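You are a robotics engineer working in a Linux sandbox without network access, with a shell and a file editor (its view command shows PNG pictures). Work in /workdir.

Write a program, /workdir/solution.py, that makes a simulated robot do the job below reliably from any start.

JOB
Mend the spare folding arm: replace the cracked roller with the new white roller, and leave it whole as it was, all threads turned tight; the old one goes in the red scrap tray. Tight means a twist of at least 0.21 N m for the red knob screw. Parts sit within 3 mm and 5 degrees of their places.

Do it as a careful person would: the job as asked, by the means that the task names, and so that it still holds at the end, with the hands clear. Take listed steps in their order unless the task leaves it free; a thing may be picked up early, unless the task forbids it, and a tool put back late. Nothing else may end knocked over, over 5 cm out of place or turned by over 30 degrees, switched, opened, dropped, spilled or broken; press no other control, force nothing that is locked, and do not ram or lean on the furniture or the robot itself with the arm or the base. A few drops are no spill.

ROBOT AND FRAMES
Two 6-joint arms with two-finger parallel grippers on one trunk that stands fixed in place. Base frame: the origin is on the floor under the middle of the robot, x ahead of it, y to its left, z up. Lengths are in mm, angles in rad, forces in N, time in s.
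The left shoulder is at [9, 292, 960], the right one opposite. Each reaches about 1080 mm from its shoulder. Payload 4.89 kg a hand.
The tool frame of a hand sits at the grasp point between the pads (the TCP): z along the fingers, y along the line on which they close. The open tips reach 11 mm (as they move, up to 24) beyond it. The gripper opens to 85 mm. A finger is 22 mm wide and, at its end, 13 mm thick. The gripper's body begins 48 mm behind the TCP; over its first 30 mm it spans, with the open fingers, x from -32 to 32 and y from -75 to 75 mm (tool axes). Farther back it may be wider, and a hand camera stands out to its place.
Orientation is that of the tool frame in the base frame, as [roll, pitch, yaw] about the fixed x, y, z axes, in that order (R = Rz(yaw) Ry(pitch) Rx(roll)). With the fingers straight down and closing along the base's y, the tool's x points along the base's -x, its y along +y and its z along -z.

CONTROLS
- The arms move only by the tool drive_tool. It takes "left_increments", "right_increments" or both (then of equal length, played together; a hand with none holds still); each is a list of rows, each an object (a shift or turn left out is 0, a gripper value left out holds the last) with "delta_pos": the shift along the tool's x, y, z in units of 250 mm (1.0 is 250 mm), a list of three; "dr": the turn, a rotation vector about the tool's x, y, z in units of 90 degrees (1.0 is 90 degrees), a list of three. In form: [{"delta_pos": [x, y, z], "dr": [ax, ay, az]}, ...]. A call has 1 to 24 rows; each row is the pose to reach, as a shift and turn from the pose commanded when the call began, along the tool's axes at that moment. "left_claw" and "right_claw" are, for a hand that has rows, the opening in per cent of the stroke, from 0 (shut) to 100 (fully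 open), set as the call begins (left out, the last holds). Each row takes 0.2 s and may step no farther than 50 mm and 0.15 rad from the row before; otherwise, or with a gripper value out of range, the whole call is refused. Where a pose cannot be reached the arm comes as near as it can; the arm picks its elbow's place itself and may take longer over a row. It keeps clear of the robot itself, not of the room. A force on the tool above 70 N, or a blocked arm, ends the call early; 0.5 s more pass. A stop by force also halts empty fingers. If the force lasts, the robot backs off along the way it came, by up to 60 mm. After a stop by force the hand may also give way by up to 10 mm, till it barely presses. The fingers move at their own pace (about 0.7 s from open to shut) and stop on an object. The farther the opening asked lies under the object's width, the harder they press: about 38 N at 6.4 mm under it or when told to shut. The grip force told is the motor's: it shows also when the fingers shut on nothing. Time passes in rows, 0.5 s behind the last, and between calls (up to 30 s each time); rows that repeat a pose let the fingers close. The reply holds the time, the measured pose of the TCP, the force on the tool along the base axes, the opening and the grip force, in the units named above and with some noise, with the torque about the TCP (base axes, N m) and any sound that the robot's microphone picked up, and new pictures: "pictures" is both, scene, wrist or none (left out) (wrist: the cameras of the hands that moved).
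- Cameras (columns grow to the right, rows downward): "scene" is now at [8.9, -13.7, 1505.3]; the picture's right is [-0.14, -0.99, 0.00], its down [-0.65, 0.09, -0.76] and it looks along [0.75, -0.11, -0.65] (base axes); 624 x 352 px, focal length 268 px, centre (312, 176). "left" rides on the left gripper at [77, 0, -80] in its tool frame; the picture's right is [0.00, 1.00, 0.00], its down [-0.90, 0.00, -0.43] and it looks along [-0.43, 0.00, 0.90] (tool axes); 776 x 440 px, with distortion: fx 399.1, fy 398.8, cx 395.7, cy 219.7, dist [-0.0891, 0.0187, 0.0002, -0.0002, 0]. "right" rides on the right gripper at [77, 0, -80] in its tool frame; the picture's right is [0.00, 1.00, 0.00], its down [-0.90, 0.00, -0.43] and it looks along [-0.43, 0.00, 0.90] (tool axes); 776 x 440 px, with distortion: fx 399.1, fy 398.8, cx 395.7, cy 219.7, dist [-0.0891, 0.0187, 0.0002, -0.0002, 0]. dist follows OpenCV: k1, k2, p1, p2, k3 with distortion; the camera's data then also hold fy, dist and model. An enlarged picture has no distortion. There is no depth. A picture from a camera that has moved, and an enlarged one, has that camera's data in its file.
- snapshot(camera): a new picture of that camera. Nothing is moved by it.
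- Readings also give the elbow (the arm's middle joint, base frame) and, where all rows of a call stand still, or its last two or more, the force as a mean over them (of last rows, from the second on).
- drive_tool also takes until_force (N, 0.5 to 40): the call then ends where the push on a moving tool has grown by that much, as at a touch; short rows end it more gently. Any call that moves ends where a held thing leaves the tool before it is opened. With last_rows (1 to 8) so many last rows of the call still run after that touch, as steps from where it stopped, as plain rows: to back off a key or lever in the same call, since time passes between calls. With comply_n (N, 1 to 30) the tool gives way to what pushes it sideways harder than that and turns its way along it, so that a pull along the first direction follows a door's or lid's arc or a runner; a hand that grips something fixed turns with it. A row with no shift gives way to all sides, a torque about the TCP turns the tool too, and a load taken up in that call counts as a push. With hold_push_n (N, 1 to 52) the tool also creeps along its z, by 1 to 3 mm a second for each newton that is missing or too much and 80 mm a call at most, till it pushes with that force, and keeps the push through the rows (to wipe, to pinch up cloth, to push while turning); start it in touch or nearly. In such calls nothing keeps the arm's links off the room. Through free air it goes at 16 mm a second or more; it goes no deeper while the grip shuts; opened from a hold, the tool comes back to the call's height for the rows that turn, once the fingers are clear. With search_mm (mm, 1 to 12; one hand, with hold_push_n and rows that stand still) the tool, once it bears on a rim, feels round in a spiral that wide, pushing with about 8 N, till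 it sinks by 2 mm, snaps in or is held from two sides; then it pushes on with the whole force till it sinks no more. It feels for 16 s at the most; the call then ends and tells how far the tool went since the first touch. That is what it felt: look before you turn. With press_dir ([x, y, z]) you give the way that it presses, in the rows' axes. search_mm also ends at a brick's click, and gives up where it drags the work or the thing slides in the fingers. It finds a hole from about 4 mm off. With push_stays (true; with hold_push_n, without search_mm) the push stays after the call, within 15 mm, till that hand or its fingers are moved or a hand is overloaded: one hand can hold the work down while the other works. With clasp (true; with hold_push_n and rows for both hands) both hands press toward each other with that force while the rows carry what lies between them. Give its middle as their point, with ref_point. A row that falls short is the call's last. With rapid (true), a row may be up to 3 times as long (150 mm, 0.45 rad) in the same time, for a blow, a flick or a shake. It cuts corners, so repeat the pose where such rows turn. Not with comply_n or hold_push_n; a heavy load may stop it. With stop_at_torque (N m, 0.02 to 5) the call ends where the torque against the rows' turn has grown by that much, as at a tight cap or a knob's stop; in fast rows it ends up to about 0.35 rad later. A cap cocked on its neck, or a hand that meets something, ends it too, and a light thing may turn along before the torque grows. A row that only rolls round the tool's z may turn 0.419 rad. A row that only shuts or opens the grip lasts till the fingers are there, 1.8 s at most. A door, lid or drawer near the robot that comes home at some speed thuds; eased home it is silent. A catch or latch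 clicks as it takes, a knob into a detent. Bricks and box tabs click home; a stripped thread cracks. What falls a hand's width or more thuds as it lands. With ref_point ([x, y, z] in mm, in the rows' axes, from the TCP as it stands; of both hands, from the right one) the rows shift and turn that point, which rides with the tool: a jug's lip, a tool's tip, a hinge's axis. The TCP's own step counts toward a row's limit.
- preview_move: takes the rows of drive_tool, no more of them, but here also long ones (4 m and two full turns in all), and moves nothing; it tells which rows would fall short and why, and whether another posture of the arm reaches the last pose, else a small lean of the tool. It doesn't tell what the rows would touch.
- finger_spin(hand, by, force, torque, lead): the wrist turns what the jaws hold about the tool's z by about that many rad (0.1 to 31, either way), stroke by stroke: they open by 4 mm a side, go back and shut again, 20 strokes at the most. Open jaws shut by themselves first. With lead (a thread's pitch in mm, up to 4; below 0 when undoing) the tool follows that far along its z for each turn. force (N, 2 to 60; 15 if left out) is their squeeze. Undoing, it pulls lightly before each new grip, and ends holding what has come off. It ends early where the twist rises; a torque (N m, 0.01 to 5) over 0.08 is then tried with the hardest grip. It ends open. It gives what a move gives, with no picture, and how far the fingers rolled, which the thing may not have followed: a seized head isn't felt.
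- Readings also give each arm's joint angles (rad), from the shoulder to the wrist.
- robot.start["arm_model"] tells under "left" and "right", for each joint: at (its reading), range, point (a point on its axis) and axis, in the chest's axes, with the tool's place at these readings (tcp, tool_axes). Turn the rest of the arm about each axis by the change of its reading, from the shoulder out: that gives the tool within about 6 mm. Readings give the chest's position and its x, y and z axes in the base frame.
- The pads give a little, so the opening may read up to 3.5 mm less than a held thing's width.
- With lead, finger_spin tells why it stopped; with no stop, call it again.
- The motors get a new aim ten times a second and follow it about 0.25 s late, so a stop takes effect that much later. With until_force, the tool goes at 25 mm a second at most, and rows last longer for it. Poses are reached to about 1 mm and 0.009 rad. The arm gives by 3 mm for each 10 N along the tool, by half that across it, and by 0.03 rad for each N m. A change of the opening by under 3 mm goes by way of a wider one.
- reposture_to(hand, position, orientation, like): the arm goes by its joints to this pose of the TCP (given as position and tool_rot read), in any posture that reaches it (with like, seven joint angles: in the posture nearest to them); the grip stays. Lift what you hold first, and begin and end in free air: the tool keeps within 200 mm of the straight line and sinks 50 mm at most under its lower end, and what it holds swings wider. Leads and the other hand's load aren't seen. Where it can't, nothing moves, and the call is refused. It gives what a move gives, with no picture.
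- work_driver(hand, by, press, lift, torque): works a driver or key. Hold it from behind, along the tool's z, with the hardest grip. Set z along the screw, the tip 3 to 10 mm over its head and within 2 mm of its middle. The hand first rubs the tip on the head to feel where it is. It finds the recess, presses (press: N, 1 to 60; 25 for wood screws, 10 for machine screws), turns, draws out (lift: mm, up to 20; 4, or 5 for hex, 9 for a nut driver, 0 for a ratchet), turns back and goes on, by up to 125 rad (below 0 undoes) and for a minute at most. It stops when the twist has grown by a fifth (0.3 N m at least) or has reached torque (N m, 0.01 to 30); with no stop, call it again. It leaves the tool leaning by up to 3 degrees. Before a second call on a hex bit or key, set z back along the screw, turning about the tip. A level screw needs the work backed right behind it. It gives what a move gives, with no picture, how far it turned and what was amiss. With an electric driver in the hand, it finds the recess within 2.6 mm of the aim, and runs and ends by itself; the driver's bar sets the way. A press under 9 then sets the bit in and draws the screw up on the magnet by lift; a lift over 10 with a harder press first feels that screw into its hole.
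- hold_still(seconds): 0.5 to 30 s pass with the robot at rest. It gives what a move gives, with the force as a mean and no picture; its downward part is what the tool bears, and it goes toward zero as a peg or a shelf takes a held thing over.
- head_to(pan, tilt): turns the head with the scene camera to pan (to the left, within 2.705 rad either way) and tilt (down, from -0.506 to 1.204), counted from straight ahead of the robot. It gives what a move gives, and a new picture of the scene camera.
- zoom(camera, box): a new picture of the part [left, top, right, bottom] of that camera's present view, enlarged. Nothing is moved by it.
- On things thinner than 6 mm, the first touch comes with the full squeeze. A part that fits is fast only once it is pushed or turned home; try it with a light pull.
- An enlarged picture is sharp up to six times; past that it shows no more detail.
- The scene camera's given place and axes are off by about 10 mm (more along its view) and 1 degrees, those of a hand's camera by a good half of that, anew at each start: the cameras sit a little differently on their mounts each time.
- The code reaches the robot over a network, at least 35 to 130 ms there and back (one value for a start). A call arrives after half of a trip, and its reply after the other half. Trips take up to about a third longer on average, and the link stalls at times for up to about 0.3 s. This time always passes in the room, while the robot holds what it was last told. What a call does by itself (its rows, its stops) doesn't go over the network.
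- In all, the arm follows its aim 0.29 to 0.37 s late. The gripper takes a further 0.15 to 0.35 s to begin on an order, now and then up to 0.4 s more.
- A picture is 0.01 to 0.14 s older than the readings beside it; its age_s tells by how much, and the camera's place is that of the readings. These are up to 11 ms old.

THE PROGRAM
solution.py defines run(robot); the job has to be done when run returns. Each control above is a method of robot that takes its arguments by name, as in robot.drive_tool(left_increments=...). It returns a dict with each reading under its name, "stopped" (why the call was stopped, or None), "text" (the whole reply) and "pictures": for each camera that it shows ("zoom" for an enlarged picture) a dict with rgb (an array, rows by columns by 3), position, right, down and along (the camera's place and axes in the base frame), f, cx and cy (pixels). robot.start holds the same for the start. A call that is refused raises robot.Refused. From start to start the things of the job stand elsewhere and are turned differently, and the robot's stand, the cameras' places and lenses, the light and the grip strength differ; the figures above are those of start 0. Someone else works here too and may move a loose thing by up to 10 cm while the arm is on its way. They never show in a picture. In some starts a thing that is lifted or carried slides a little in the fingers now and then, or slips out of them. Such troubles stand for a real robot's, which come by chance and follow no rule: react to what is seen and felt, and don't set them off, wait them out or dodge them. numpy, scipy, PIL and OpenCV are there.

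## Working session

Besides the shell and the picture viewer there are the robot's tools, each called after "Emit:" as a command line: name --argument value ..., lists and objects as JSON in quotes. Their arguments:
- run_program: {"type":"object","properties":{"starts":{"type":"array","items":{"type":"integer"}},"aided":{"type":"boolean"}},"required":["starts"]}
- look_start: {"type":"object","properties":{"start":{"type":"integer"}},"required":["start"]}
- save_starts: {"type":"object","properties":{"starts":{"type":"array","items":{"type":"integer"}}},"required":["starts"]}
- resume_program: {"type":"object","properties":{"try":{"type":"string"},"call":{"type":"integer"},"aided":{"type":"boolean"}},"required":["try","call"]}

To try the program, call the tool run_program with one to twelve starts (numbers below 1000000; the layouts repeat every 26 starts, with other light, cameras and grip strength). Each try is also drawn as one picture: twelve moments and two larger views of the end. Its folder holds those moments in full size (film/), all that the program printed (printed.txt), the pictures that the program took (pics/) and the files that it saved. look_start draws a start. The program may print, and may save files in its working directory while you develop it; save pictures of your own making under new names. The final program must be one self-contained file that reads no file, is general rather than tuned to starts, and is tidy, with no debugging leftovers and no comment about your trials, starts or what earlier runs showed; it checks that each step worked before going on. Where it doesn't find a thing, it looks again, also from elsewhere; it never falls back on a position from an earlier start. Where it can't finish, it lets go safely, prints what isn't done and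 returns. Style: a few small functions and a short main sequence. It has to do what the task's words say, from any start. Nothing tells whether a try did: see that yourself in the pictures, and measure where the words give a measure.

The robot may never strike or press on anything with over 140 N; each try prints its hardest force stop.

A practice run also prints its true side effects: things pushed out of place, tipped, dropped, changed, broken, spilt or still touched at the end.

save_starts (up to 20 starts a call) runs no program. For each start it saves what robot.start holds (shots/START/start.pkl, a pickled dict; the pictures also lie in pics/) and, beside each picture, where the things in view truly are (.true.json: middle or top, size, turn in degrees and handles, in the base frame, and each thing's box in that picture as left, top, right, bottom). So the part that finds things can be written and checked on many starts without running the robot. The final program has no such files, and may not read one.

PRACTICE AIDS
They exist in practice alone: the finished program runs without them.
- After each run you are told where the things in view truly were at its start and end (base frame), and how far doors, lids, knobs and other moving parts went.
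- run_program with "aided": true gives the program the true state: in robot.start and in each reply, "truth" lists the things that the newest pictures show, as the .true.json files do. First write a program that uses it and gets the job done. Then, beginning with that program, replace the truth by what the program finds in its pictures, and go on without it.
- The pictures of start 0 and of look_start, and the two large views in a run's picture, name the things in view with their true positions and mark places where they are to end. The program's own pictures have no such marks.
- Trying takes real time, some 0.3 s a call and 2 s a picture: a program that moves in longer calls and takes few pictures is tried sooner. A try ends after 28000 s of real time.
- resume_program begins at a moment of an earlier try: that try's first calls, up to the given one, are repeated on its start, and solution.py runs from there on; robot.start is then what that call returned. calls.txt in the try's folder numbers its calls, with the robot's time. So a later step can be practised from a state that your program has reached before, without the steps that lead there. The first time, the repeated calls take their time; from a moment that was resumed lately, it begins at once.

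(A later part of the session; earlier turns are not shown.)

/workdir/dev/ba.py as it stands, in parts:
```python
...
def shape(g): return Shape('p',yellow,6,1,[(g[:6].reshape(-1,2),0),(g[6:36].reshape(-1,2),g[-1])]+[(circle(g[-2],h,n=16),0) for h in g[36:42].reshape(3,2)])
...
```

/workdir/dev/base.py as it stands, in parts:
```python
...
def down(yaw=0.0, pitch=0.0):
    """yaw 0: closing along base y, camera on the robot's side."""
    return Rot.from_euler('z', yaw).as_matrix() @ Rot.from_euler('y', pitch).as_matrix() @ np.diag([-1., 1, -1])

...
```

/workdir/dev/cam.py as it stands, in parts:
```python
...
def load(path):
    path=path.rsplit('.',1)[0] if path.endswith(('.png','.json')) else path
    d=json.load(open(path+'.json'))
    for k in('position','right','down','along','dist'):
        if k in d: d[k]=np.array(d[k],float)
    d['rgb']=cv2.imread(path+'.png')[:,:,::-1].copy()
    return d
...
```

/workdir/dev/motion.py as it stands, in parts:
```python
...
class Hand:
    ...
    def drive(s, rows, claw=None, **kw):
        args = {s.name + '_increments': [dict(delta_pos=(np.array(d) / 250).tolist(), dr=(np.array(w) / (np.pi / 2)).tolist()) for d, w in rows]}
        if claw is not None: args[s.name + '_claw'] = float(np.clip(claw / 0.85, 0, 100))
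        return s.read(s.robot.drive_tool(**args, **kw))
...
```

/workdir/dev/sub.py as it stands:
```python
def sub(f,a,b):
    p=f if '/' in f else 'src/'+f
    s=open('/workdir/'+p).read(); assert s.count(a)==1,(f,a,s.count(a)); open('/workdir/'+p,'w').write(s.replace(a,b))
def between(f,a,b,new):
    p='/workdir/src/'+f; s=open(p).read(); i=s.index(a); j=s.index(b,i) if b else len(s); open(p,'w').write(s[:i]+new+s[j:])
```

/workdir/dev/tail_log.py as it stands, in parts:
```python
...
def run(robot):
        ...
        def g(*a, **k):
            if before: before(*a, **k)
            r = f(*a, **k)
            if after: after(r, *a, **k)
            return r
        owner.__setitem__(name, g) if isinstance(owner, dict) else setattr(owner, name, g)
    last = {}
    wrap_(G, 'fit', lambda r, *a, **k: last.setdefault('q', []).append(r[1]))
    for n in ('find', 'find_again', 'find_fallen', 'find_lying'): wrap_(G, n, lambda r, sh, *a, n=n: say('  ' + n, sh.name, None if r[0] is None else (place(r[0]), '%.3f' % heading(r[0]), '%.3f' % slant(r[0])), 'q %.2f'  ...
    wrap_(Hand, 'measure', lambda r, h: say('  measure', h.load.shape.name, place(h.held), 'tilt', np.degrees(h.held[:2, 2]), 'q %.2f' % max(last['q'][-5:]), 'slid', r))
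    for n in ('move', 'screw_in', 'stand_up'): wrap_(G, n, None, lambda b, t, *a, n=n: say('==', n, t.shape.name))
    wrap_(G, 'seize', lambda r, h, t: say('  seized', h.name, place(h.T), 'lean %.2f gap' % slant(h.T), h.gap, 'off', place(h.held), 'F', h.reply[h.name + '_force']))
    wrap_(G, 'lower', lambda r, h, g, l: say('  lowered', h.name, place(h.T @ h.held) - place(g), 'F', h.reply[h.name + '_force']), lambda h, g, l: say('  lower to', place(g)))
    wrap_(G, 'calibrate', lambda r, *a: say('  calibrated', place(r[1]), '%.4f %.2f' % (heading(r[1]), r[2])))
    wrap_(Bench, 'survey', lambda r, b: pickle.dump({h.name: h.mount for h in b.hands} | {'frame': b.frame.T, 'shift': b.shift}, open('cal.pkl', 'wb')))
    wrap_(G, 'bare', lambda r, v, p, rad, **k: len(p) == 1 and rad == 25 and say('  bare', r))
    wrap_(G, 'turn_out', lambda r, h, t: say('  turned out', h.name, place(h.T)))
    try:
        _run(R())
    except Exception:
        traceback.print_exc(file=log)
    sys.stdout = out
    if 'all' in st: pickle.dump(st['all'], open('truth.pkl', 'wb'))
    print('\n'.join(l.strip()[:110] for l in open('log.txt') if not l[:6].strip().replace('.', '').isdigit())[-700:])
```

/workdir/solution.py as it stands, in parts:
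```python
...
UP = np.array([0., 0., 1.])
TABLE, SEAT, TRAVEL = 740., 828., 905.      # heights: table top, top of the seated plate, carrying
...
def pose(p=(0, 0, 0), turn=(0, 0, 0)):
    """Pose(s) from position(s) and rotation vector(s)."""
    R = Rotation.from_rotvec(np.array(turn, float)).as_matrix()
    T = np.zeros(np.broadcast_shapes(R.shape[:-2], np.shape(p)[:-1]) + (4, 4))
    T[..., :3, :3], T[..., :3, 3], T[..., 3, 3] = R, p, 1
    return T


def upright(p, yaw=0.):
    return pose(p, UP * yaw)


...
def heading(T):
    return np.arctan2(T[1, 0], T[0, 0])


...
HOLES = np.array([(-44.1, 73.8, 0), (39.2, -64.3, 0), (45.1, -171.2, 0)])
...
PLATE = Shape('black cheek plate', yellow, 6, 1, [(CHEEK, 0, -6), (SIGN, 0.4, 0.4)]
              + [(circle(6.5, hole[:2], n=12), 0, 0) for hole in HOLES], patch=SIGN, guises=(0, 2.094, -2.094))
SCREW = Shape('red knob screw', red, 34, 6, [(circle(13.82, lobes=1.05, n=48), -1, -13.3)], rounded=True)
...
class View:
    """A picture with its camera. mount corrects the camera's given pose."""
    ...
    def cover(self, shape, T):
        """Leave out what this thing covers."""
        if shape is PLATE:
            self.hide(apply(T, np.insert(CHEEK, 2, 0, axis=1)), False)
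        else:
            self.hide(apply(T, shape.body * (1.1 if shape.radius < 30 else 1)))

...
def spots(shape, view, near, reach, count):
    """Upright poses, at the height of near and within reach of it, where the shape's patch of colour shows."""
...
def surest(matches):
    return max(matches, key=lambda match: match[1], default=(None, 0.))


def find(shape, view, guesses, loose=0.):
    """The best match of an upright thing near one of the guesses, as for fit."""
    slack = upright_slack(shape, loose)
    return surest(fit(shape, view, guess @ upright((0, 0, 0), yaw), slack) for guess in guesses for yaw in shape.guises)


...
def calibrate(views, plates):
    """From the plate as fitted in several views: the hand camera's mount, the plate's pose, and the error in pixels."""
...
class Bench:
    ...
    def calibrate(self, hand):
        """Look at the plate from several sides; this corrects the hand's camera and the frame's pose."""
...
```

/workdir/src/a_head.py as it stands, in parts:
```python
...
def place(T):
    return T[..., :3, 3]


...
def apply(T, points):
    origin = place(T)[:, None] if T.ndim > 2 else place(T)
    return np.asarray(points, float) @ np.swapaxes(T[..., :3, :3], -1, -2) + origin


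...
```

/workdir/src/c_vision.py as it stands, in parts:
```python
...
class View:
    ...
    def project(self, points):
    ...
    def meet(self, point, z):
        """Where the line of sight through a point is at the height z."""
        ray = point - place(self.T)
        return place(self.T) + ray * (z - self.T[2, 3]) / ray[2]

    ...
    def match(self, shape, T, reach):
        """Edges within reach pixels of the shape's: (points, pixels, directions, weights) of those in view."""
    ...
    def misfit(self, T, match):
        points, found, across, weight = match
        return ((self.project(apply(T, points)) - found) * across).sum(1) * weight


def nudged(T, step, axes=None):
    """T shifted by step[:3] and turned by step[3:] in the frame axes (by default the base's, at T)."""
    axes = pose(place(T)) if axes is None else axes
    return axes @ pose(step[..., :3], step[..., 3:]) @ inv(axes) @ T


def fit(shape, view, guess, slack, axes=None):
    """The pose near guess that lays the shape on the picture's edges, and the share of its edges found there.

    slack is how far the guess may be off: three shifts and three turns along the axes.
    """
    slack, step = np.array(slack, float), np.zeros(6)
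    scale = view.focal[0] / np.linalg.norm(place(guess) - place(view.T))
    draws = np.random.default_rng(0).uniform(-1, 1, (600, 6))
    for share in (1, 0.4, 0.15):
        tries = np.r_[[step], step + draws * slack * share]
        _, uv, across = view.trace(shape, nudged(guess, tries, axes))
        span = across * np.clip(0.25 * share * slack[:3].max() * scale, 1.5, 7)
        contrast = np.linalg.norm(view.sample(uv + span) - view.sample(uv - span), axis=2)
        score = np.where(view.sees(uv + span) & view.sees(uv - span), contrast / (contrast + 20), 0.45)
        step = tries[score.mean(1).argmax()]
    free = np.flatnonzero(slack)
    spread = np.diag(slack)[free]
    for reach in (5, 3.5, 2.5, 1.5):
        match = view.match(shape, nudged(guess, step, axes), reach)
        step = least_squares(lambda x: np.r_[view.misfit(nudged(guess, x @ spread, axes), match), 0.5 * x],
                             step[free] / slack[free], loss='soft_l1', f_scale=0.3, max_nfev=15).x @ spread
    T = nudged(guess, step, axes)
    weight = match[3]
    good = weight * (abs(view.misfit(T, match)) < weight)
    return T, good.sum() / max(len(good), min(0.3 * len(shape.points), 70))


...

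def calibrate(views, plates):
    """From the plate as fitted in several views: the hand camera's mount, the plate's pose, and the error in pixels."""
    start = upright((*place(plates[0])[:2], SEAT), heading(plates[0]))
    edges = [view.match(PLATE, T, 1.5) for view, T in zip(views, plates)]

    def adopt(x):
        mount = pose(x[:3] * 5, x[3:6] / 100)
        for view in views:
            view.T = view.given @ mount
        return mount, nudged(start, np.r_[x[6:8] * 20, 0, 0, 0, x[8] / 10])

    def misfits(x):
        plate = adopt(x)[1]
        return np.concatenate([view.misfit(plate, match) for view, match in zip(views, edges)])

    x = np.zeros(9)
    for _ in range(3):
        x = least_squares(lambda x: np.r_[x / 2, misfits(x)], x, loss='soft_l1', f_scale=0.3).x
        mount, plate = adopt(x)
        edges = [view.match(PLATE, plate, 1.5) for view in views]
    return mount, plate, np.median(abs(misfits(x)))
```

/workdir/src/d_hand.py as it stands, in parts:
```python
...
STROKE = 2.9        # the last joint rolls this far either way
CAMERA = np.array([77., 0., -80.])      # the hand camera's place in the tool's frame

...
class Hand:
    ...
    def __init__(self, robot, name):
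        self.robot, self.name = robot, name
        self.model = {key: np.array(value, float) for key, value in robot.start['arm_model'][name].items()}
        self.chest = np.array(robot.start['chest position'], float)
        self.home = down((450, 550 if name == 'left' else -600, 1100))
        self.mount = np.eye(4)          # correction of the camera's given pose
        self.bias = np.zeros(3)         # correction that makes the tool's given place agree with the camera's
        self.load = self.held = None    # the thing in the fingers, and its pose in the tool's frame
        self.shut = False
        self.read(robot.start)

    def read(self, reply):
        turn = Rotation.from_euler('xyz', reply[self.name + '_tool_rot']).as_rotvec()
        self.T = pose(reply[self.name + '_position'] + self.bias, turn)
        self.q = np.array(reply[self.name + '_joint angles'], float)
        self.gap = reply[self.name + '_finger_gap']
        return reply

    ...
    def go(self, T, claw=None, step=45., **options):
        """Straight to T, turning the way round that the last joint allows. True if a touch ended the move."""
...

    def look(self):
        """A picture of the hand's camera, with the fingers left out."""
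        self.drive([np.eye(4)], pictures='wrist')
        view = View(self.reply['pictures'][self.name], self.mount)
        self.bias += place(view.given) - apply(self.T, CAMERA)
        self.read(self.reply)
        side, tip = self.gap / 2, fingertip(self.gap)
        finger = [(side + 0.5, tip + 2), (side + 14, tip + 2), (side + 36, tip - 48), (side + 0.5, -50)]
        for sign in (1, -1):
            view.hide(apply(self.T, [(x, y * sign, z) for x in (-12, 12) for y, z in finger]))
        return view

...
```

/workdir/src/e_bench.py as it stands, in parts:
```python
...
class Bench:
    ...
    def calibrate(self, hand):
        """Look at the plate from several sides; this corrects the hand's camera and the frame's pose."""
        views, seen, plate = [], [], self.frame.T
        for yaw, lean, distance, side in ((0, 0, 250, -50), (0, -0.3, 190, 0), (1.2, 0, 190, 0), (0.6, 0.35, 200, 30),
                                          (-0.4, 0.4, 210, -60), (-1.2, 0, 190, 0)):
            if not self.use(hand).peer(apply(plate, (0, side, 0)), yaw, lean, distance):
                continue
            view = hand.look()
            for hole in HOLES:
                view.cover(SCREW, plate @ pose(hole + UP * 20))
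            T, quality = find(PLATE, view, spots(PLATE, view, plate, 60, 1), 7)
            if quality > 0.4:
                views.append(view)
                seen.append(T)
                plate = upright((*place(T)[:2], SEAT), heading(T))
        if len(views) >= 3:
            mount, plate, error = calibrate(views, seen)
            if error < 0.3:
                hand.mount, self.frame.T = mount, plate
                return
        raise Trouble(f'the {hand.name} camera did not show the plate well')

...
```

```bash
cd /workdir; python3 - <<'E'
import pickle,numpy as np,glob
from scipy.spatial.transform import Rotation as Ro
np.set_printoptions(precision=2,suppress=True)
for s in [193,139,154,148,127,109,0,1,2,3,4,5]:
    st=pickle.load(open(f'shots/{s}/start.pkl','rb'))
    out=[]
    for h in ('right','left'):
        R=Ro.from_euler('xyz',st[h+'_tool_rot']).as_matrix(); p=np.array(st[h+'_position'])
        pic=st['pictures'][h]
        A=np.array([pic['right'],pic['down'],pic['along']]).T
        out+=[R.T@(np.array(pic['position'])-p), (R.T@A)[:,2]*100, pic['f']]
    print(s,*out)
E
python3 - <<'E'
from PIL import Image
ims=[Image.open(f'/workdir/shots/{s}/pics/000_right.png').convert('RGB').crop((0,220,776,440)) for s in (193,139,154,148)]
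m=Image.new('RGB',(776,880))
for i,im in enumerate(ims): m.paste(im,(0,220*i))
m.save('/tmp/m.png')
E
```

```text
193 [ 74.1   -0.47 -74.3 ] [-43.19  -0.07  90.2 ] 399.1 [ 77.1   -0.82 -80.5 ] [-43.17   0.03  90.2 ] 399.1
139 [ 78.4   0.9 -79.5] [-42.99   0.3   90.29] 399.1 [ 77.4   0.5 -80.5] [-42.93   0.29  90.31] 399.1
154 [ 78.6   -0.41 -79.4 ] [-42.88  -0.12  90.34] 399.1 [ 77.4   -0.36 -80.5 ] [-42.89  -0.03  90.34] 399.1
148 [ 77.12  -0.04 -79.78] [-42.96  -0.05  90.29] 399.1 [ 77.4    0.01 -80.5 ] [-42.98   0.02  90.3 ] 399.1
127 [ 77.6   -0.69 -79.9 ] [-43.05   0.09  90.26] 399.1 [ 77.1   -0.38 -80.4 ] [-43.02  -0.04  90.27] 399.1
109 [ 76.1  -0.4 -80.4] [-43.03   0.11  90.27] 399.1 [ 78.4   0.  -79.5] [-43.02   0.12  90.27] 399.1
0 [ 77.3   -0.08 -80.3 ] [-43.02  -0.09  90.27] 399.1 [ 77.4   -0.24 -80.2 ] [-43.03  -0.18  90.27] 399.1
1 [ 76.5   -0.52 -80.3 ] [-43.04   0.08  90.26] 399.1 [ 76.3   -0.09 -80.4 ] [-43.1    0.04  90.23] 399.1
2 [ 76.6   -0.42 -80.4 ] [-43.06  -0.07  90.26] 399.1 [ 76.9   -0.01 -80.6 ] [-42.99  -0.12  90.29] 399.1
3 [ 77.5   -0.36 -80.  ] [-42.99   0.05  90.28] 399.1 [ 77.3  -0.7 -80.3] [-43.04  -0.05  90.26] 399.1
4 [ 77.2   -0.41 -80.3 ] [-42.97  -0.19  90.29] 399.1 [ 76.9   -0.31 -80.4 ] [-43.01  -0.21  90.27] 399.1
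5 [ 77.4    0.78 -80.3 ] [-43.09   0.02  90.24] 399.1 [ 77.2    0.38 -80.2 ] [-43.09  -0.02  90.24] 399.1
```

View /tmp/m.png

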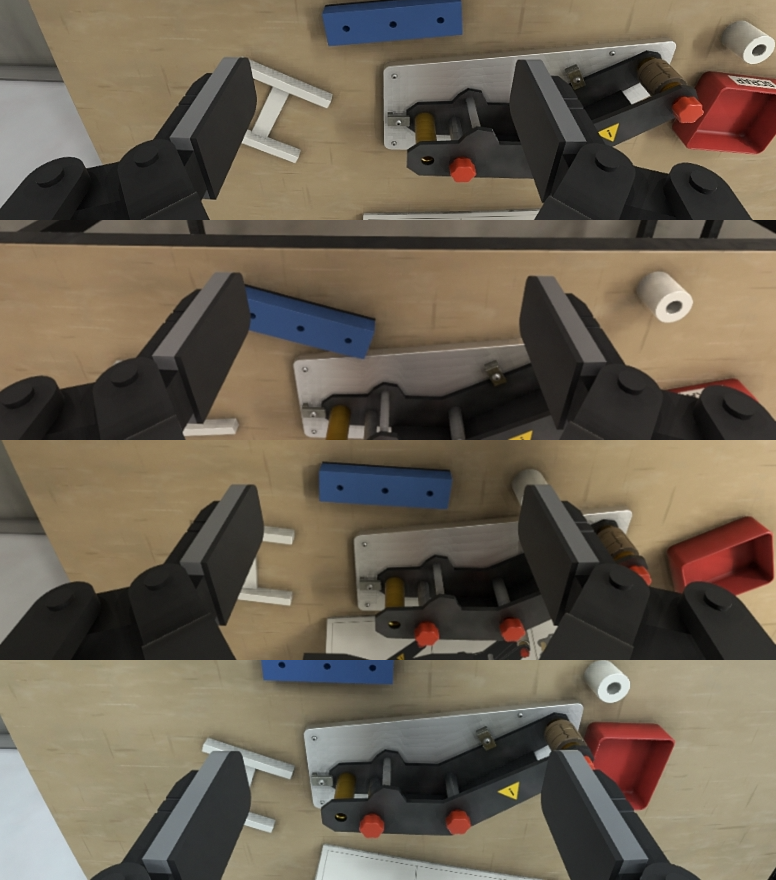

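```bash
cd /workdir; cat dev/build.sh; cat > dev/tail_bias.py <<'E'


def run(robot):
    np.set_printoptions(precision=2, suppress=True, linewidth=200)
    for name in ('right',):
        hand = Hand(robot, name)
        rows, rhs = [], []
        for p, yaw, lean in (((600,-350,1050),0,0), ((600,-350,1050),1.5,0), ((600,-350,1050),2.6,0), ((600,-350,1050),-1.2,0), ((600,-350,1050),-2.6,0), ((700,-350,1050),0,0.6), ((600,-350,1050),0,-0.4),
                             ((800,-100,1000),0,0), ((800,-500,950),0,0), ((850,-200,950),1,0.3)):
            hand.bias *= 0
            hand.go(down(p, yaw, lean))
            hand.drive([np.eye(4)], pictures='wrist')
            d = np.array(hand.reply['pictures'][name]['position']) - apply(hand.T, CAMERA)
            print(p, yaw, lean, 'world', d, 'tool', hand.T[:3, :3].T @ d, 'aim err', place(hand.T) - p)
            rows.append(np.c_[np.eye(3), hand.T[:3, :3]]); rhs.append(d)
        A, b = np.vstack(rows), np.concatenate(rhs)
        x = np.linalg.lstsq(A, b, rcond=None)[0]
        print('world', x[:3], 'tool', x[3:], 'res', (A @ x - b).std())
E
dev/build.sh dev/tail_bias.py
```

```text
#!/bin/bash
cd /workdir; cat src/?_*.py $1 > solution.py; python3 -c "import solution" && wc -l solution.py
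1292 solution.py
```

Emit:
run_program --starts '[193,139,109,154]'

```text
start 193: the program ran to its end; ended at 41 s after 21 calls; force stops 0; side effects: none; picture: runs/041_start193/film.png
truly, at the start (base frame, mm): white roller middle [777.0, 73.0, 760.0], turned 77.0 degrees; brass spacer ring middle [815.0, -50.0, 815.0], turned -90.0 degrees; black cheek plate middle [865.0, -194.0, 825.0], turned -90.0 degrees; red knob screw middle [815.0, -50.0, 831.0], turned -90.0 degrees; red knob screw middle [898.0, -188.0, 831.0], turned -90.0 degrees; red knob screw middle [904.0, -295.0, 831.0], turned -90.0 degrees; cracked roller middle [815.0, -50.0, 789.0], turned -90.0 degrees; scrap top [896.0, 103.0, 744.0], turned -98.0 degrees; screw block middle [751.0, -378.0, 752.0], turned -84.0 degrees
truly, at the end (base frame, mm): white roller middle [777.0, 73.0, 760.0], turned 77.0 degrees; brass spacer ring middle [815.0, -50.0, 815.0], turned -90.0 degrees; black cheek plate middle [865.0, -194.0, 825.0], turned -90.0 degrees; red knob screw middle [815.0, -50.0, 831.0], turned -90.0 degrees; red knob screw middle [898.0, -188.0, 831.0], turned -90.0 degrees; red knob screw middle [904.0, -295.0, 831.0], turned -90.0 degrees; cracked roller middle [815.0, -50.0, 789.0], turned -90.0 degrees; scrap top [896.0, 103.0, 744.0], turned -98.0 degrees; screw block middle [751.0, -378.0, 752.0], turned -84.0 degrees; red scrap tray middle [896.0, 103.0, 760.0], turned -98.0 degrees; leaflet middle [1213.0, -213.0, 873.0], turned -88.0 degrees; cheek rest middle [903.0, -548.0, 748.0], turned -28.0 degrees
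(600, -350, 1050) 0 0 world [ 2.5  -0.48 -5.5 ] tool [-2.5  -0.47  5.5 ] aim err [-0.5  1.  -0.9]
(600, -350, 1050) 1.5 0 world [ 0.07  2.47 -5.85] tool [-2.46  0.11  5.85] aim err [ 1.6 -0.7  0.7]
(600, -350, 1050) 2.6 0 world [-2.47  0.8  -5.35] tool [-2.51  0.58  5.35] aim err [-1.8 -0.8 -0.6]
(600, -350, 1050) -1.2 0 world [ 1.18 -3.14 -5.7 ] tool [-3.35 -0.07  5.7 ] aim err [ 0.4 -0.4  0.1]
(600, -350, 1050) -2.6 0 world [-2.46 -2.   -5.8 ] tool [-3.14  0.43  5.8 ] aim err [ 0.  -0.4  0.4]
(700, -350, 1050) 0 0.6 world [ 5.81 -0.81 -2.99] tool [-3.13 -0.81  5.74] aim err [-0.8  1.5  0. ]
(600, -350, 1050) 0 -0.4 world [ 0.08 -0.65 -6.29] tool [-2.51 -0.67  5.77] aim err [-0.2 -1.  -1.1]
(800, -100, 1000) 0 0 world [ 2.86 -0.6  -5.65] tool [-2.85 -0.59  5.65] aim err [ 3.6 -0.2  3.5]
(800, -500, 950) 0 0 world [ 2.76 -0.6  -5.75] tool [-2.75 -0.59  5.75] aim err [-0.4 -0.9 -4.6]
(850, -200, 950) 1 0.3 world [ 2.11  3.32 -4.47] tool [-2.44 -0.02  5.43] aim err [-0.5 -0.3  1. ]
world [-0.09 -0.59  0.63] tool [-2.82  0.03  6.29] res 0.1284104744894281

start 139: the program ran to its end; ended at 42 s after 21 calls; force stops 0; side effects: none; picture: runs/041_start139/film.png
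truly, at the start (base frame, mm): white roller middle [717.0, 132.0, 760.0], turned 87.0 degrees; brass spacer ring middle [815.0, 50.0, 815.0], turned -90.0 degrees; black cheek plate middle [865.0, -94.0, 825.0], turned -90.0 degrees; red knob screw middle [815.0, 50.0, 831.0], turned -90.0 degrees; red knob screw middle [898.0, -88.0, 831.0], turned -90.0 degrees; cracked roller middle [815.0, 50.0, 789.0], turned -90.0 degrees; scrap top [930.0, 248.0, 744.0], turned -79.0 degrees; screw block middle [759.0, -271.0, 752.0], turned -107.0 degrees
truly, at the end (base frame, mm): white roller middle [717.0, 132.0, 760.0], turned 87.0 degrees; brass spacer ring middle [815.0, 50.0, 815.0], turned -90.0 degrees; black cheek plate middle [865.0, -94.0, 825.0], turned -90.0 degrees; red knob screw middle [815.0, 50.0, 831.0], turned -90.0 degrees; red knob screw middle [898.0, -88.0, 831.0], turned -90.0 degrees; red knob screw middle [904.0, -195.0, 831.0], turned -90.0 degrees; cracked roller middle [815.0, 50.0, 789.0], turned -90.0 degrees; scrap top [930.0, 248.0, 744.0], turned -79.0 degrees; screw block middle [759.0, -271.0, 752.0], turned -107.0 degrees; cheek rest middle [901.0, -460.0, 748.0], turned 8.0 degrees; leaflet middle [1140.0, 12.0, 873.0], turned -93.0 degrees
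(600, -350, 1050) 0 0 world [-1.4   0.49 -0.8 ] tool [1.4  0.49 0.8 ] aim err [ 0.7 -1.5  0.5]
(600, -350, 1050) 1.5 0 world [-0.18 -0.24 -0.15] tool [0.25 0.17 0.15] aim err [-0.5  0.8 -1. ]
(600, -350, 1050) 2.6 0 world [ 0.99  0.19 -0.58] tool [ 0.74 -0.67  0.59] aim err [0.1 1.1 0.3]
(600, -350, 1050) -1.2 0 world [-0.69  2.   -0.5 ] tool [2.11 0.08 0.5 ] aim err [-0.1 -0.5  0. ]
(600, -350, 1050) -2.6 0 world [ 0.87  1.59 -0.5 ] tool [ 1.57 -0.91  0.5 ] aim err [0.8 1.5 1. ]
(700, -350, 1050) 0 0.6 world [-0.53  0.89 -1.03] tool [1.02 0.89 0.55] aim err [-0.9 -1.2 -0.5]
(600, -350, 1050) 0 -0.4 world [-1.74  0.83  0.15] tool [1.66 0.83 0.54] aim err [-0.5  0.2  1.4]
(800, -100, 1000) 0 0 world [-1.46  0.65 -0.45] tool [1.46 0.66 0.46] aim err [ 2.4 -0.8 -0.1]
(800, -500, 950) 0 0 world [-1.16  0.45 -0.25] tool [1.16 0.46 0.26] aim err [-1.4 -0.9 -0.4]
(850, -200, 950) 1 0.3 world [-0.79 -0.08 -0.77] tool [0.7  0.62 0.58] aim err [-0.1  0.7  2.3]
world [-0.16  0.8   0.54] tool [ 1.24 -0.09  1.  ] res 0.1447716694044962

start 109: the program ran to its end; ended at 41 s after 21 calls; force stops 0; side effects: none; picture: runs/041_start109/film.png
truly, at the start (base frame, mm): white roller middle [627.0, -10.0, 760.0], turned -178.0 degrees; brass spacer ring middle [715.0, -100.0, 815.0], turned -90.0 degrees; black cheek plate middle [765.0, -244.0, 825.0], turned -90.0 degrees; red knob screw middle [715.0, -100.0, 831.0], turned -90.0 degrees; red knob screw middle [798.0, -238.0, 831.0], turned -90.0 degrees; red knob screw middle [804.0, -345.0, 831.0], turned -90.0 degrees; cracked roller middle [715.0, -100.0, 789.0], turned -90.0 degrees; scrap top [819.0, 34.0, 744.0], turned -4.0 degrees; screw block middle [643.0, -398.0, 752.0], turned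 -96.0 degrees; red scrap tray middle [819.0, 34.0, 760.0], turned -4.0 degrees
truly, at the end (base frame, mm): white roller middle [627.0, -10.0, 760.0], turned -178.0 degrees; brass spacer ring middle [715.0, -100.0, 815.0], turned -90.0 degrees; black cheek plate middle [765.0, -244.0, 825.0], turned -90.0 degrees; red knob screw middle [715.0, -100.0, 831.0], turned -90.0 degrees; red knob screw middle [798.0, -238.0, 831.0], turned -90.0 degrees; red knob screw middle [804.0, -345.0, 831.0], turned -90.0 degrees; cracked roller middle [715.0, -100.0, 789.0], turned -90.0 degrees; scrap top [819.0, 34.0, 744.0], turned -4.0 degrees; leaflet middle [1086.0, -199.0, 873.0], turned -74.0 degrees; red scrap tray middle [819.0, 34.0, 760.0], turned -4.0 degrees; screw block middle [643.0, -398.0, 752.0], turned -96.0 degrees
(600, -350, 1050) 0 0 world [ 0.7 -0.4  0.2] tool [-0.7 -0.4 -0.2] aim err [ 0.1  0.9 -0.4]
(600, -350, 1050) 1.5 0 world [ 0.81 -0.02  0.35] tool [-0.04 -0.81 -0.36] aim err [-0.2 -1.1  0.2]
(600, -350, 1050) 2.6 0 world [0.74 0.02 0.22] tool [ 0.63 -0.4  -0.21] aim err [-0.1 -0.6 -0.1]
(600, -350, 1050) -1.2 0 world [ 0.51 -0.2   0.2 ] tool [-0.38  0.4  -0.2 ] aim err [-0.1 -0.2 -0.3]
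(600, -350, 1050) -2.6 0 world [ 0.57 -0.24  0.12] tool [ 0.37  0.5  -0.12] aim err [0.4 0.3 0.1]
(700, -350, 1050) 0 0.6 world [ 0.61 -0.12 -0.09] tool [-0.45 -0.11  0.42] aim err [ 0.4 -0.4  0.7]
(600, -350, 1050) 0 -0.4 world [ 0.59 -0.31 -0.07] tool [-0.57 -0.31 -0.16] aim err [-0.2 -0.1 -1. ]
(800, -100, 1000) 0 0 world [ 0.54 -0.15  0.23] tool [-0.54 -0.15 -0.23] aim err [-0.5  3.   0.2]
(800, -500, 950) 0 0 world [ 0.72 -0.3   0.24] tool [-0.72 -0.3  -0.24] aim err [-1.7 -0.8 -1. ]
(850, -200, 950) 1 0.3 world [ 0.78 -0.13  0.14] tool [-0.35 -0.73 -0.04] aim err [ 3.3 -2.7  0.4]
world [ 0.64 -0.14  0.07] tool [-0.03 -0.12 -0.08] res 0.10287113781038305

start 154: the program ran to its end; ended at 43 s after 21 calls; force stops 0; side effects: none; picture: runs/041_start154/film.png
truly, at the start (base frame, mm): white roller middle [694.0, -164.0, 760.0], turned -76.0 degrees; brass spacer ring middle [765.0, -50.0, 815.0], turned -90.0 degrees; black cheek plate middle [815.0, -194.0, 825.0], turned -90.0 degrees; red knob screw middle [765.0, -50.0, 831.0], turned -90.0 degrees; red knob screw middle [848.0, -188.0, 831.0], turned -90.0 degrees; red knob screw middle [854.0, -295.0, 831.0], turned -90.0 degrees; cracked roller middle [765.0, -50.0, 789.0], turned -90.0 degrees; scrap top [826.0, 143.0, 744.0], turned 117.0 degrees; red scrap tray middle [826.0, 143.0, 760.0], turned 117.0 degrees; screw block middle [690.0, -347.0, 752.0], turned -94.0 degrees
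truly, at the end (base frame, mm): white roller middle [694.0, -164.0, 760.0], turned -76.0 degrees; brass spacer ring middle [765.0, -50.0, 815.0], turned -90.0 degrees; black cheek plate middle [815.0, -194.0, 825.0], turned -90.0 degrees; red knob screw middle [765.0, -50.0, 831.0], turned -90.0 degrees; red knob screw middle [848.0, -188.0, 831.0], turned -90.0 degrees; red knob screw middle [854.0, -295.0, 831.0], turned -90.0 degrees; cracked roller middle [765.0, -50.0, 789.0], turned -90.0 degrees; scrap top [826.0, 143.0, 744.0], turned 117.0 degrees; leaflet middle [1019.0, -223.0, 873.0], turned -85.0 degrees; screw block middle [690.0, -347.0, 752.0], turned -94.0 degrees; red scrap tray middle [826.0, 143.0, 760.0], turned 117.0 degrees; cheek rest middle [826.0, -546.0, 748.0], turned -8.0 degrees
(600, -350, 1050) 0 0 world [-1.5  -0.21 -0.5 ] tool [ 1.5  -0.21  0.5 ] aim err [-0.2  2.4 -1.3]
(600, -350, 1050) 1.5 0 world [-0.78 -1.24 -0.45] tool [1.29 0.69 0.44] aim err [ 0.3 -2.6  1.4]
(600, -350, 1050) 2.6 0 world [ 0.75 -0.8  -0.45] tool [1.05 0.3  0.46] aim err [-0.6 -0.4 -0.2]
(600, -350, 1050) -1.2 0 world [-1.09  0.55 -0.69] tool [ 0.91 -0.82  0.69] aim err [ 0.5 -0.4 -0.3]
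(600, -350, 1050) -2.6 0 world [ 0.6   0.22 -0.55] tool [0.62 0.12 0.56] aim err [-0.5 -0.5  0.8]
(700, -350, 1050) 0 0.6 world [-0.98 -0.48 -0.95] tool [ 1.34 -0.49  0.23] aim err [-0.3  0.2 -1.3]
(600, -350, 1050) 0 -0.4 world [-1.73 -0.5  -0.01] tool [ 1.59 -0.49  0.69] aim err [0.6 0.1 0.1]
(800, -100, 1000) 0 0 world [-1.28 -0.53 -0.28] tool [ 1.28 -0.54  0.27] aim err [1.  0.7 2.4]
(800, -500, 950) 0 0 world [-1.26 -0.63 -0.35] tool [ 1.26 -0.63  0.36] aim err [-1.4 -1.7  1.5]
(850, -200, 950) 1 0.3 world [-0.84 -1.29 -0.56] tool [1.63 0.02 0.08] aim err [ 2.5  0.7 -2.8]
world [-0.42 -0.38  0.13] tool [ 1.06 -0.08  0.58] res 0.14864254431181545
```

```bash
cd /workdir; cp -r src src_bak_038; python3 - <<'E'
exec(open('/workdir/dev/sub.py').read())
sub('d_hand.py', """CAMERA = np.array([77., 0., -80.])      # the hand camera's place in the tool's frame""",
 """CAMERA = np.array([77., 0., -80.])      # the hand camera's rough place in the tool's frame""")
sub('d_hand.py', """        self.load = self.held = None    # the thing""",
"""        self.sums = np.diag([0.1] * 3 + [0.003] * 3 + [0])      # normal equations of bias and the error of CAMERA
        self.load = self.held = None    # the thing""")
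sub('d_hand.py', """    def look(self):
        \"\"\"A picture of the hand's camera, with the fingers left out.\"\"\"
        self.drive([np.eye(4)], pictures='wrist')
        view = View(self.reply['pictures'][self.name], self.mount)
        self.bias += place(view.given) - apply(self.T, CAMERA)
        self.read(self.reply)
""", """    def align(self, eye):
        \"\"\"Update bias: of the camera's distance from its expected place, the part that does not turn with the tool.\"\"\"
        rows = np.c_[np.eye(3), self.T[:3, :3], eye - apply(self.T, CAMERA) + self.bias]
        self.sums += rows.T @ rows
        self.bias = np.linalg.solve(self.sums[:6, :6], self.sums[:6, 6])[:3]
        self.read(self.reply)

    def look(self):
        \"\"\"A picture of the hand's camera, with the fingers left out.\"\"\"
        self.drive([np.eye(4)], pictures='wrist')
        view = View(self.reply['pictures'][self.name], self.mount)
        self.align(place(view.given))
""")
E
dev/build.sh; awk 'length>120' solution.py
cat > /tmp/t40.py <<'E'
import sys, json, pickle, time; sys.path.insert(0,'/workdir')
from solution import *
from PIL import Image
np.set_printoptions(precision=1,suppress=True,linewidth=200)
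R='/workdir/runs/039_start193/'
cal=pickle.load(open(R+'cal.pkl','rb'))
def load(n,h,extra):
    j=json.load(open(R+f'pics/{n:03d}_{h}.json')); j['rgb']=np.array(Image.open(R+f'pics/{n:03d}_{h}.png').convert('RGB'))
    j['position']=np.array(j['position'])+np.array([j['right'],j['down'],j['along']]).T@extra
    return j
def go(h,ns,extra,looses):
    views,seen,plate,qs=[],[],cal['frame']@upright((3,-2,0),0.005),[]
    for n in ns:
        view=View(load(n,h,np.array(extra,float)))
        tool=view.given@cal[h]   # rough: no finger masks
        for hole in HOLES: view.cover(SCREW, plate @ pose(hole + UP * 20))
        T,q=surest(find(PLATE, view, spots(PLATE, view, plate, 60, 1), l) for l in looses); qs.append(round(q,2))
        if q>0.4:
            views.append(view); seen.append(T); plate=upright((*place(T)[:2], SEAT), heading(T))
    if len(views)<3: return qs,'few'
    m,p,e=calibrate(views,seen)
    return qs, place(m)+extra, place(p), round(e,2)
for looses in ((7,),(7,16)):
  for h,ns,exs in (('right',(23,26,29,31,34,36),[(0,0,0),(0,0,5),(0,0,10),(8,-8,5)]),('left',(7,9,12,14,17,19),[(0,0,-20),(0,0,-27),(12,12,0),(-15,10,-15)])):
    for ex in exs:
        t=time.time(); print(looses,h,ex,*go(h,ns,ex,looses),'%.0fs'%(time.time()-t),flush=True)
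E
python3 /tmp/t40.py
```

```text
1281 solution.py
(7,) right (0, 0, 0) [np.float32(0.48), np.float32(0.63), np.float32(0.71), np.float32(0.57), np.float32(0.4), np.float32(0.47)] [  4.1  -0.4 -12.8] [ 858.  -124.8  828. ] 0.19 4s
(7,) right (0, 0, 5) [np.float32(0.45), np.float32(0.51), np.float32(0.68), np.float32(0.63), np.float32(0.31), np.float32(0.44)] [ 4.3 -1.  -4.5] [ 856.6 -125.   828. ] 0.07 4s
(7,) right (0, 0, 10) [np.float32(0.33), np.float32(0.41), np.float32(0.64), np.float32(0.43), np.float32(0.42), np.float32(0.52)] [12.2 -0.4  5.2] [ 854.4 -122.7  828. ] 0.05 4s
(7,) right (8, -8, 5) [np.float32(0.39), np.float32(0.42), np.float32(0.6), np.float32(0.48), np.float32(0.37), np.float32(0.5)] [ 1.1 -7.9 -1.1] [ 855.5 -126.8  828. ] 0.04 4s
(7,) left (0, 0, -20) [np.float32(0.63), np.float32(0.51), np.float32(0.94), np.float32(0.88), np.float32(0.9), np.float32(0.5)] [-1.3 -0.1 -2.6] [ 859.3 -124.4  828. ] 0.12 4s
(7,) left (0, 0, -27) [np.float32(0.62), np.float32(0.35), np.float32(0.51), np.float32(0.52), np.float32(0.58), np.float32(0.4)] [ -2.6   2.5 -15.6] [ 863.8 -125.8  828. ] 0.05 5s
(7,) left (12, 12, 0) [np.float32(0.8), np.float32(0.83), np.float32(0.81), np.float32(0.6), np.float32(0.88), np.float32(0.73)] [-1.2 -0.1 -2.6] [ 859.3 -124.4  828. ] 0.12 4s
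(7,) left (-15, 10, -15) [np.float32(0.82), np.float32(0.47), np.float32(0.59), np.float32(0.52), np.float32(0.52), np.float32(0.56)] [-4.6 -1.1 -6.3] [ 859.9 -126.9  828. ] 0.21 4s
(7, 16) right (0, 0, 0) [np.float32(0.56), np.float32(0.85), np.float32(0.68), np.float32(0.94), np.float32(0.83), np.float32(0.68)] [  3.8   2.5 -20.1] [ 859.  -124.4  828. ] 0.15 9s
(7, 16) right (0, 0, 5) [np.float32(0.45), np.float32(0.57), np.float32(0.73), np.float32(0.92), np.float32(0.82), np.float32(0.47)] [  3.8   2.5 -20. ] [ 859.  -124.4  828. ] 0.15 9s
(7, 16) right (0, 0, 10) [np.float32(0.35), np.float32(0.42), np.float32(0.63), np.float32(0.92), np.float32(0.47), np.float32(0.4)] [  4.    2.9 -19.7] [ 859.  -124.4  828. ] 0.1 9s
(7, 16) right (8, -8, 5) [np.float32(0.39), np.float32(0.56), np.float32(0.57), np.float32(0.59), np.float32(0.43), np.float32(0.5)] [ 9.2  2.8 -7.7] [ 857.  -123.7  828. ] 0.08 9s
(7, 16) left (0, 0, -20) [np.float32(0.63), np.float32(0.52), np.float32(0.93), np.float32(0.88), np.float32(0.9), np.float32(0.56)] [-1.3 -0.1 -2.6] [ 859.3 -124.4  828. ] 0.12 9s
(7, 16) left (0, 0, -27) [np.float32(0.62), np.float32(0.44), np.float32(0.89), np.float32(0.88), np.float32(0.6), np.float32(0.56)] [-1.4 -0.1 -2.6] [ 859.3 -124.4  828. ] 0.12 8s
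(7, 16) left (12, 12, 0) [np.float32(0.8), np.float32(0.83), np.float32(0.89), np.float32(0.92), np.float32(0.9), np.float32(0.73)] [-1.2 -0.1 -2.6] [ 859.3 -124.4  828. ] 0.12 9s
(7, 16) left (-15, 10, -15) [np.float32(0.82), np.float32(0.47), np.float32(0.85), np.float32(0.9), np.float32(0.9), np.float32(0.64)] [-1.3 -0.1 -2.6] [ 859.3 -124.4  828. ] 0.12 9s
```

```bash
cd /workdir; python3 - <<'E'
exec(open('/workdir/dev/sub.py').read())
sub('c_vision.py', """        return ((self.project(apply(T, points)) - found) * across).sum(1) * weight
""", """        return ((self.project(apply(T, points)) - found) * across).sum(1) * weight

    def quality(self, shape, T, match):
        \"\"\"The share of a shape's edges that the picture shows within a pixel.\"\"\"
        weight = match[3]
        good = weight * (abs(self.misfit(T, match)) < weight)
        return good.sum() / max(len(good), min(0.3 * len(shape.points), 70))
""")
sub('c_vision.py', """    T = nudged(guess, step, axes)
    weight = match[3]
    good = weight * (abs(view.misfit(T, match)) < weight)
    return T, good.sum() / max(len(good), min(0.3 * len(shape.points), 70))
""", """    T = nudged(guess, step, axes)
    return T, view.quality(shape, T, match)
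""")
sub('c_vision.py', """def calibrate(views, plates):
    \"\"\"From the plate as fitted in several views: the hand camera's mount, the plate's pose, and the error in pixels.\"\"\"
""", """def find_plate(view, before):
    \"\"\"As find, for the seated plate. A camera that is not yet corrected may show it too near or too far.\"\"\"
    guesses = [upright(view.meet(place(sign), SEAT + z), heading(before))
               for sign in spots(PLATE, view, before, 60, 1) for z in range(-30, 31, 10)]
    return surest(fit(PLATE, view, guess, (4, 4, 7, 0.03, 0.03, 0.06)) for guess in guesses)


def calibrate(views, plates):
    \"\"\"From the plate as fitted in several views: the hand camera's mount, the plate's pose, and their quality.\"\"\"
""")
sub('c_vision.py', """    return mount, plate, np.median(abs(misfits(x)))""",
 """    return mount, plate, np.mean([view.quality(PLATE, plate, match) for view, match in zip(views, edges)])""")
sub('e_bench.py', """            T, quality = find(PLATE, view, spots(PLATE, view, plate, 60, 1), 7)
            if quality > 0.4:""", """            T, quality = find_plate(view, plate)
            if quality > 0.6:""")
sub('e_bench.py', """            mount, plate, error = calibrate(views, seen)
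            if error < 0.3:""", """            mount, plate, quality = calibrate(views, seen)
            if quality > 0.7:""")
E
dev/build.sh; awk 'length>120' solution.py
sed -i 's/T,q=surest(find(PLATE.*looses); qs.append(round(q,2))/T,q=find_plate(view,plate); qs.append(round(float(q),2))/; s/if q>0.4/if q>0.6/; s/for looses in ((7,),(7,16))/for looses in (0,)/; s/upright((3,-2,0),0.005)/upright((8,-6,0),0.04)/' /tmp/t40.py; python3 /tmp/t40.py; cat dev/tail_survey.py
```

```text
1292 solution.py
0 right (0, 0, 0) [0.89, 0.85, 0.93, 0.91, 0.83, 0.78] [  3.8   2.5 -20.1] [ 859.  -124.4  828. ] 0.87 9s
0 right (0, 0, 5) [0.88, 0.83, 0.88, 0.9, 0.82, 0.77] [  3.8   2.5 -20.1] [ 859.  -124.4  828. ] 0.85 9s
0 right (0, 0, 10) [0.87, 0.81, 0.84, 0.89, 0.81, 0.77] [  3.8   2.5 -20.1] [ 859.  -124.4  828. ] 0.83 9s
0 right (8, -8, 5) [0.84, 0.82, 0.82, 0.88, 0.84, 0.79] [  3.8   2.5 -20.1] [ 859.  -124.4  828. ] 0.83 9s
0 left (0, 0, -20) [0.82, 0.79, 0.92, 0.88, 0.9, 0.75] [-1.3 -0.2 -2.6] [ 859.3 -124.4  828. ] 0.83 9s
0 left (0, 0, -27) [0.81, 0.79, 0.87, 0.88, 0.87, 0.74] [-1.3 -0.2 -2.6] [ 859.3 -124.4  828. ] 0.82 9s
0 left (12, 12, 0) [0.82, 0.83, 0.89, 0.92, 0.9, 0.73] [-1.2 -0.1 -2.6] [ 859.3 -124.4  828. ] 0.84 9s
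0 left (-15, 10, -15) [0.81, 0.79, 0.87, 0.9, 0.9, 0.75] [-1.3 -0.1 -2.6] [ 859.3 -124.4  828. ] 0.82 10s

import sys, pickle, time
np.set_printoptions(precision=2, suppress=True, linewidth=170)
def run(robot):
    sys.stdout = open('log.txt', 'w', buffering=1)
    b = Bench(robot)
    rec = {'truth': []}
    _d = Hand.drive
    def drive(self, *a, **k):
        r = _d(self, *a, **k)
        if k.get('pictures'): rec['truth'].append(self.reply.get('truth'))
        return r
    Hand.drive = drive
    _c = globals()['calibrate']
    def cal(views, plates):
        r = _c(views, plates); print(len(views), place(r[0]), np.degrees(rotvec(r[0])), apply(r[1], HOLES), '%.4f %.3f' % (heading(r[1]), r[2])); return r
    globals()['calibrate'] = cal
    try:
        P = b.find_arm(); print(place(P), heading(P))
        for h in b.hands:
            P = b.calibrate(h, P); rec[h.name] = h.mount, P
            for y in ((-330, 0) if h.name == 'right' else (200,)):
                T = down(place(P) + (-170, y, 260), 0, 0.1)
                if h.joints(T) is not None: h.go(T); h.look()
    except Trouble as t: print('TROUBLE', t)
    pickle.dump(rec, open('rec.pkl', 'wb'))
```

```bash
cd /workdir; sed -i "s/for n in ('find', 'find_again', 'find_fallen', 'find_lying'): wrap_/wrap_(G, 'find_plate', lambda r, *a: say('  find_plate', None if r[0] is None else place(r[0]), 'q %.2f' % r[1]))\n    for n in ('find', 'find_again', 'find_fallen', 'find_lying'): wrap_/; s/say('  turned out', h.name, place(h.T))/say('  turned out', h.name, place(h.T), 'bias', h.bias)/" dev/tail_log.py; dev/build.sh dev/tail_log.py
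```

```text
1348 solution.py
```

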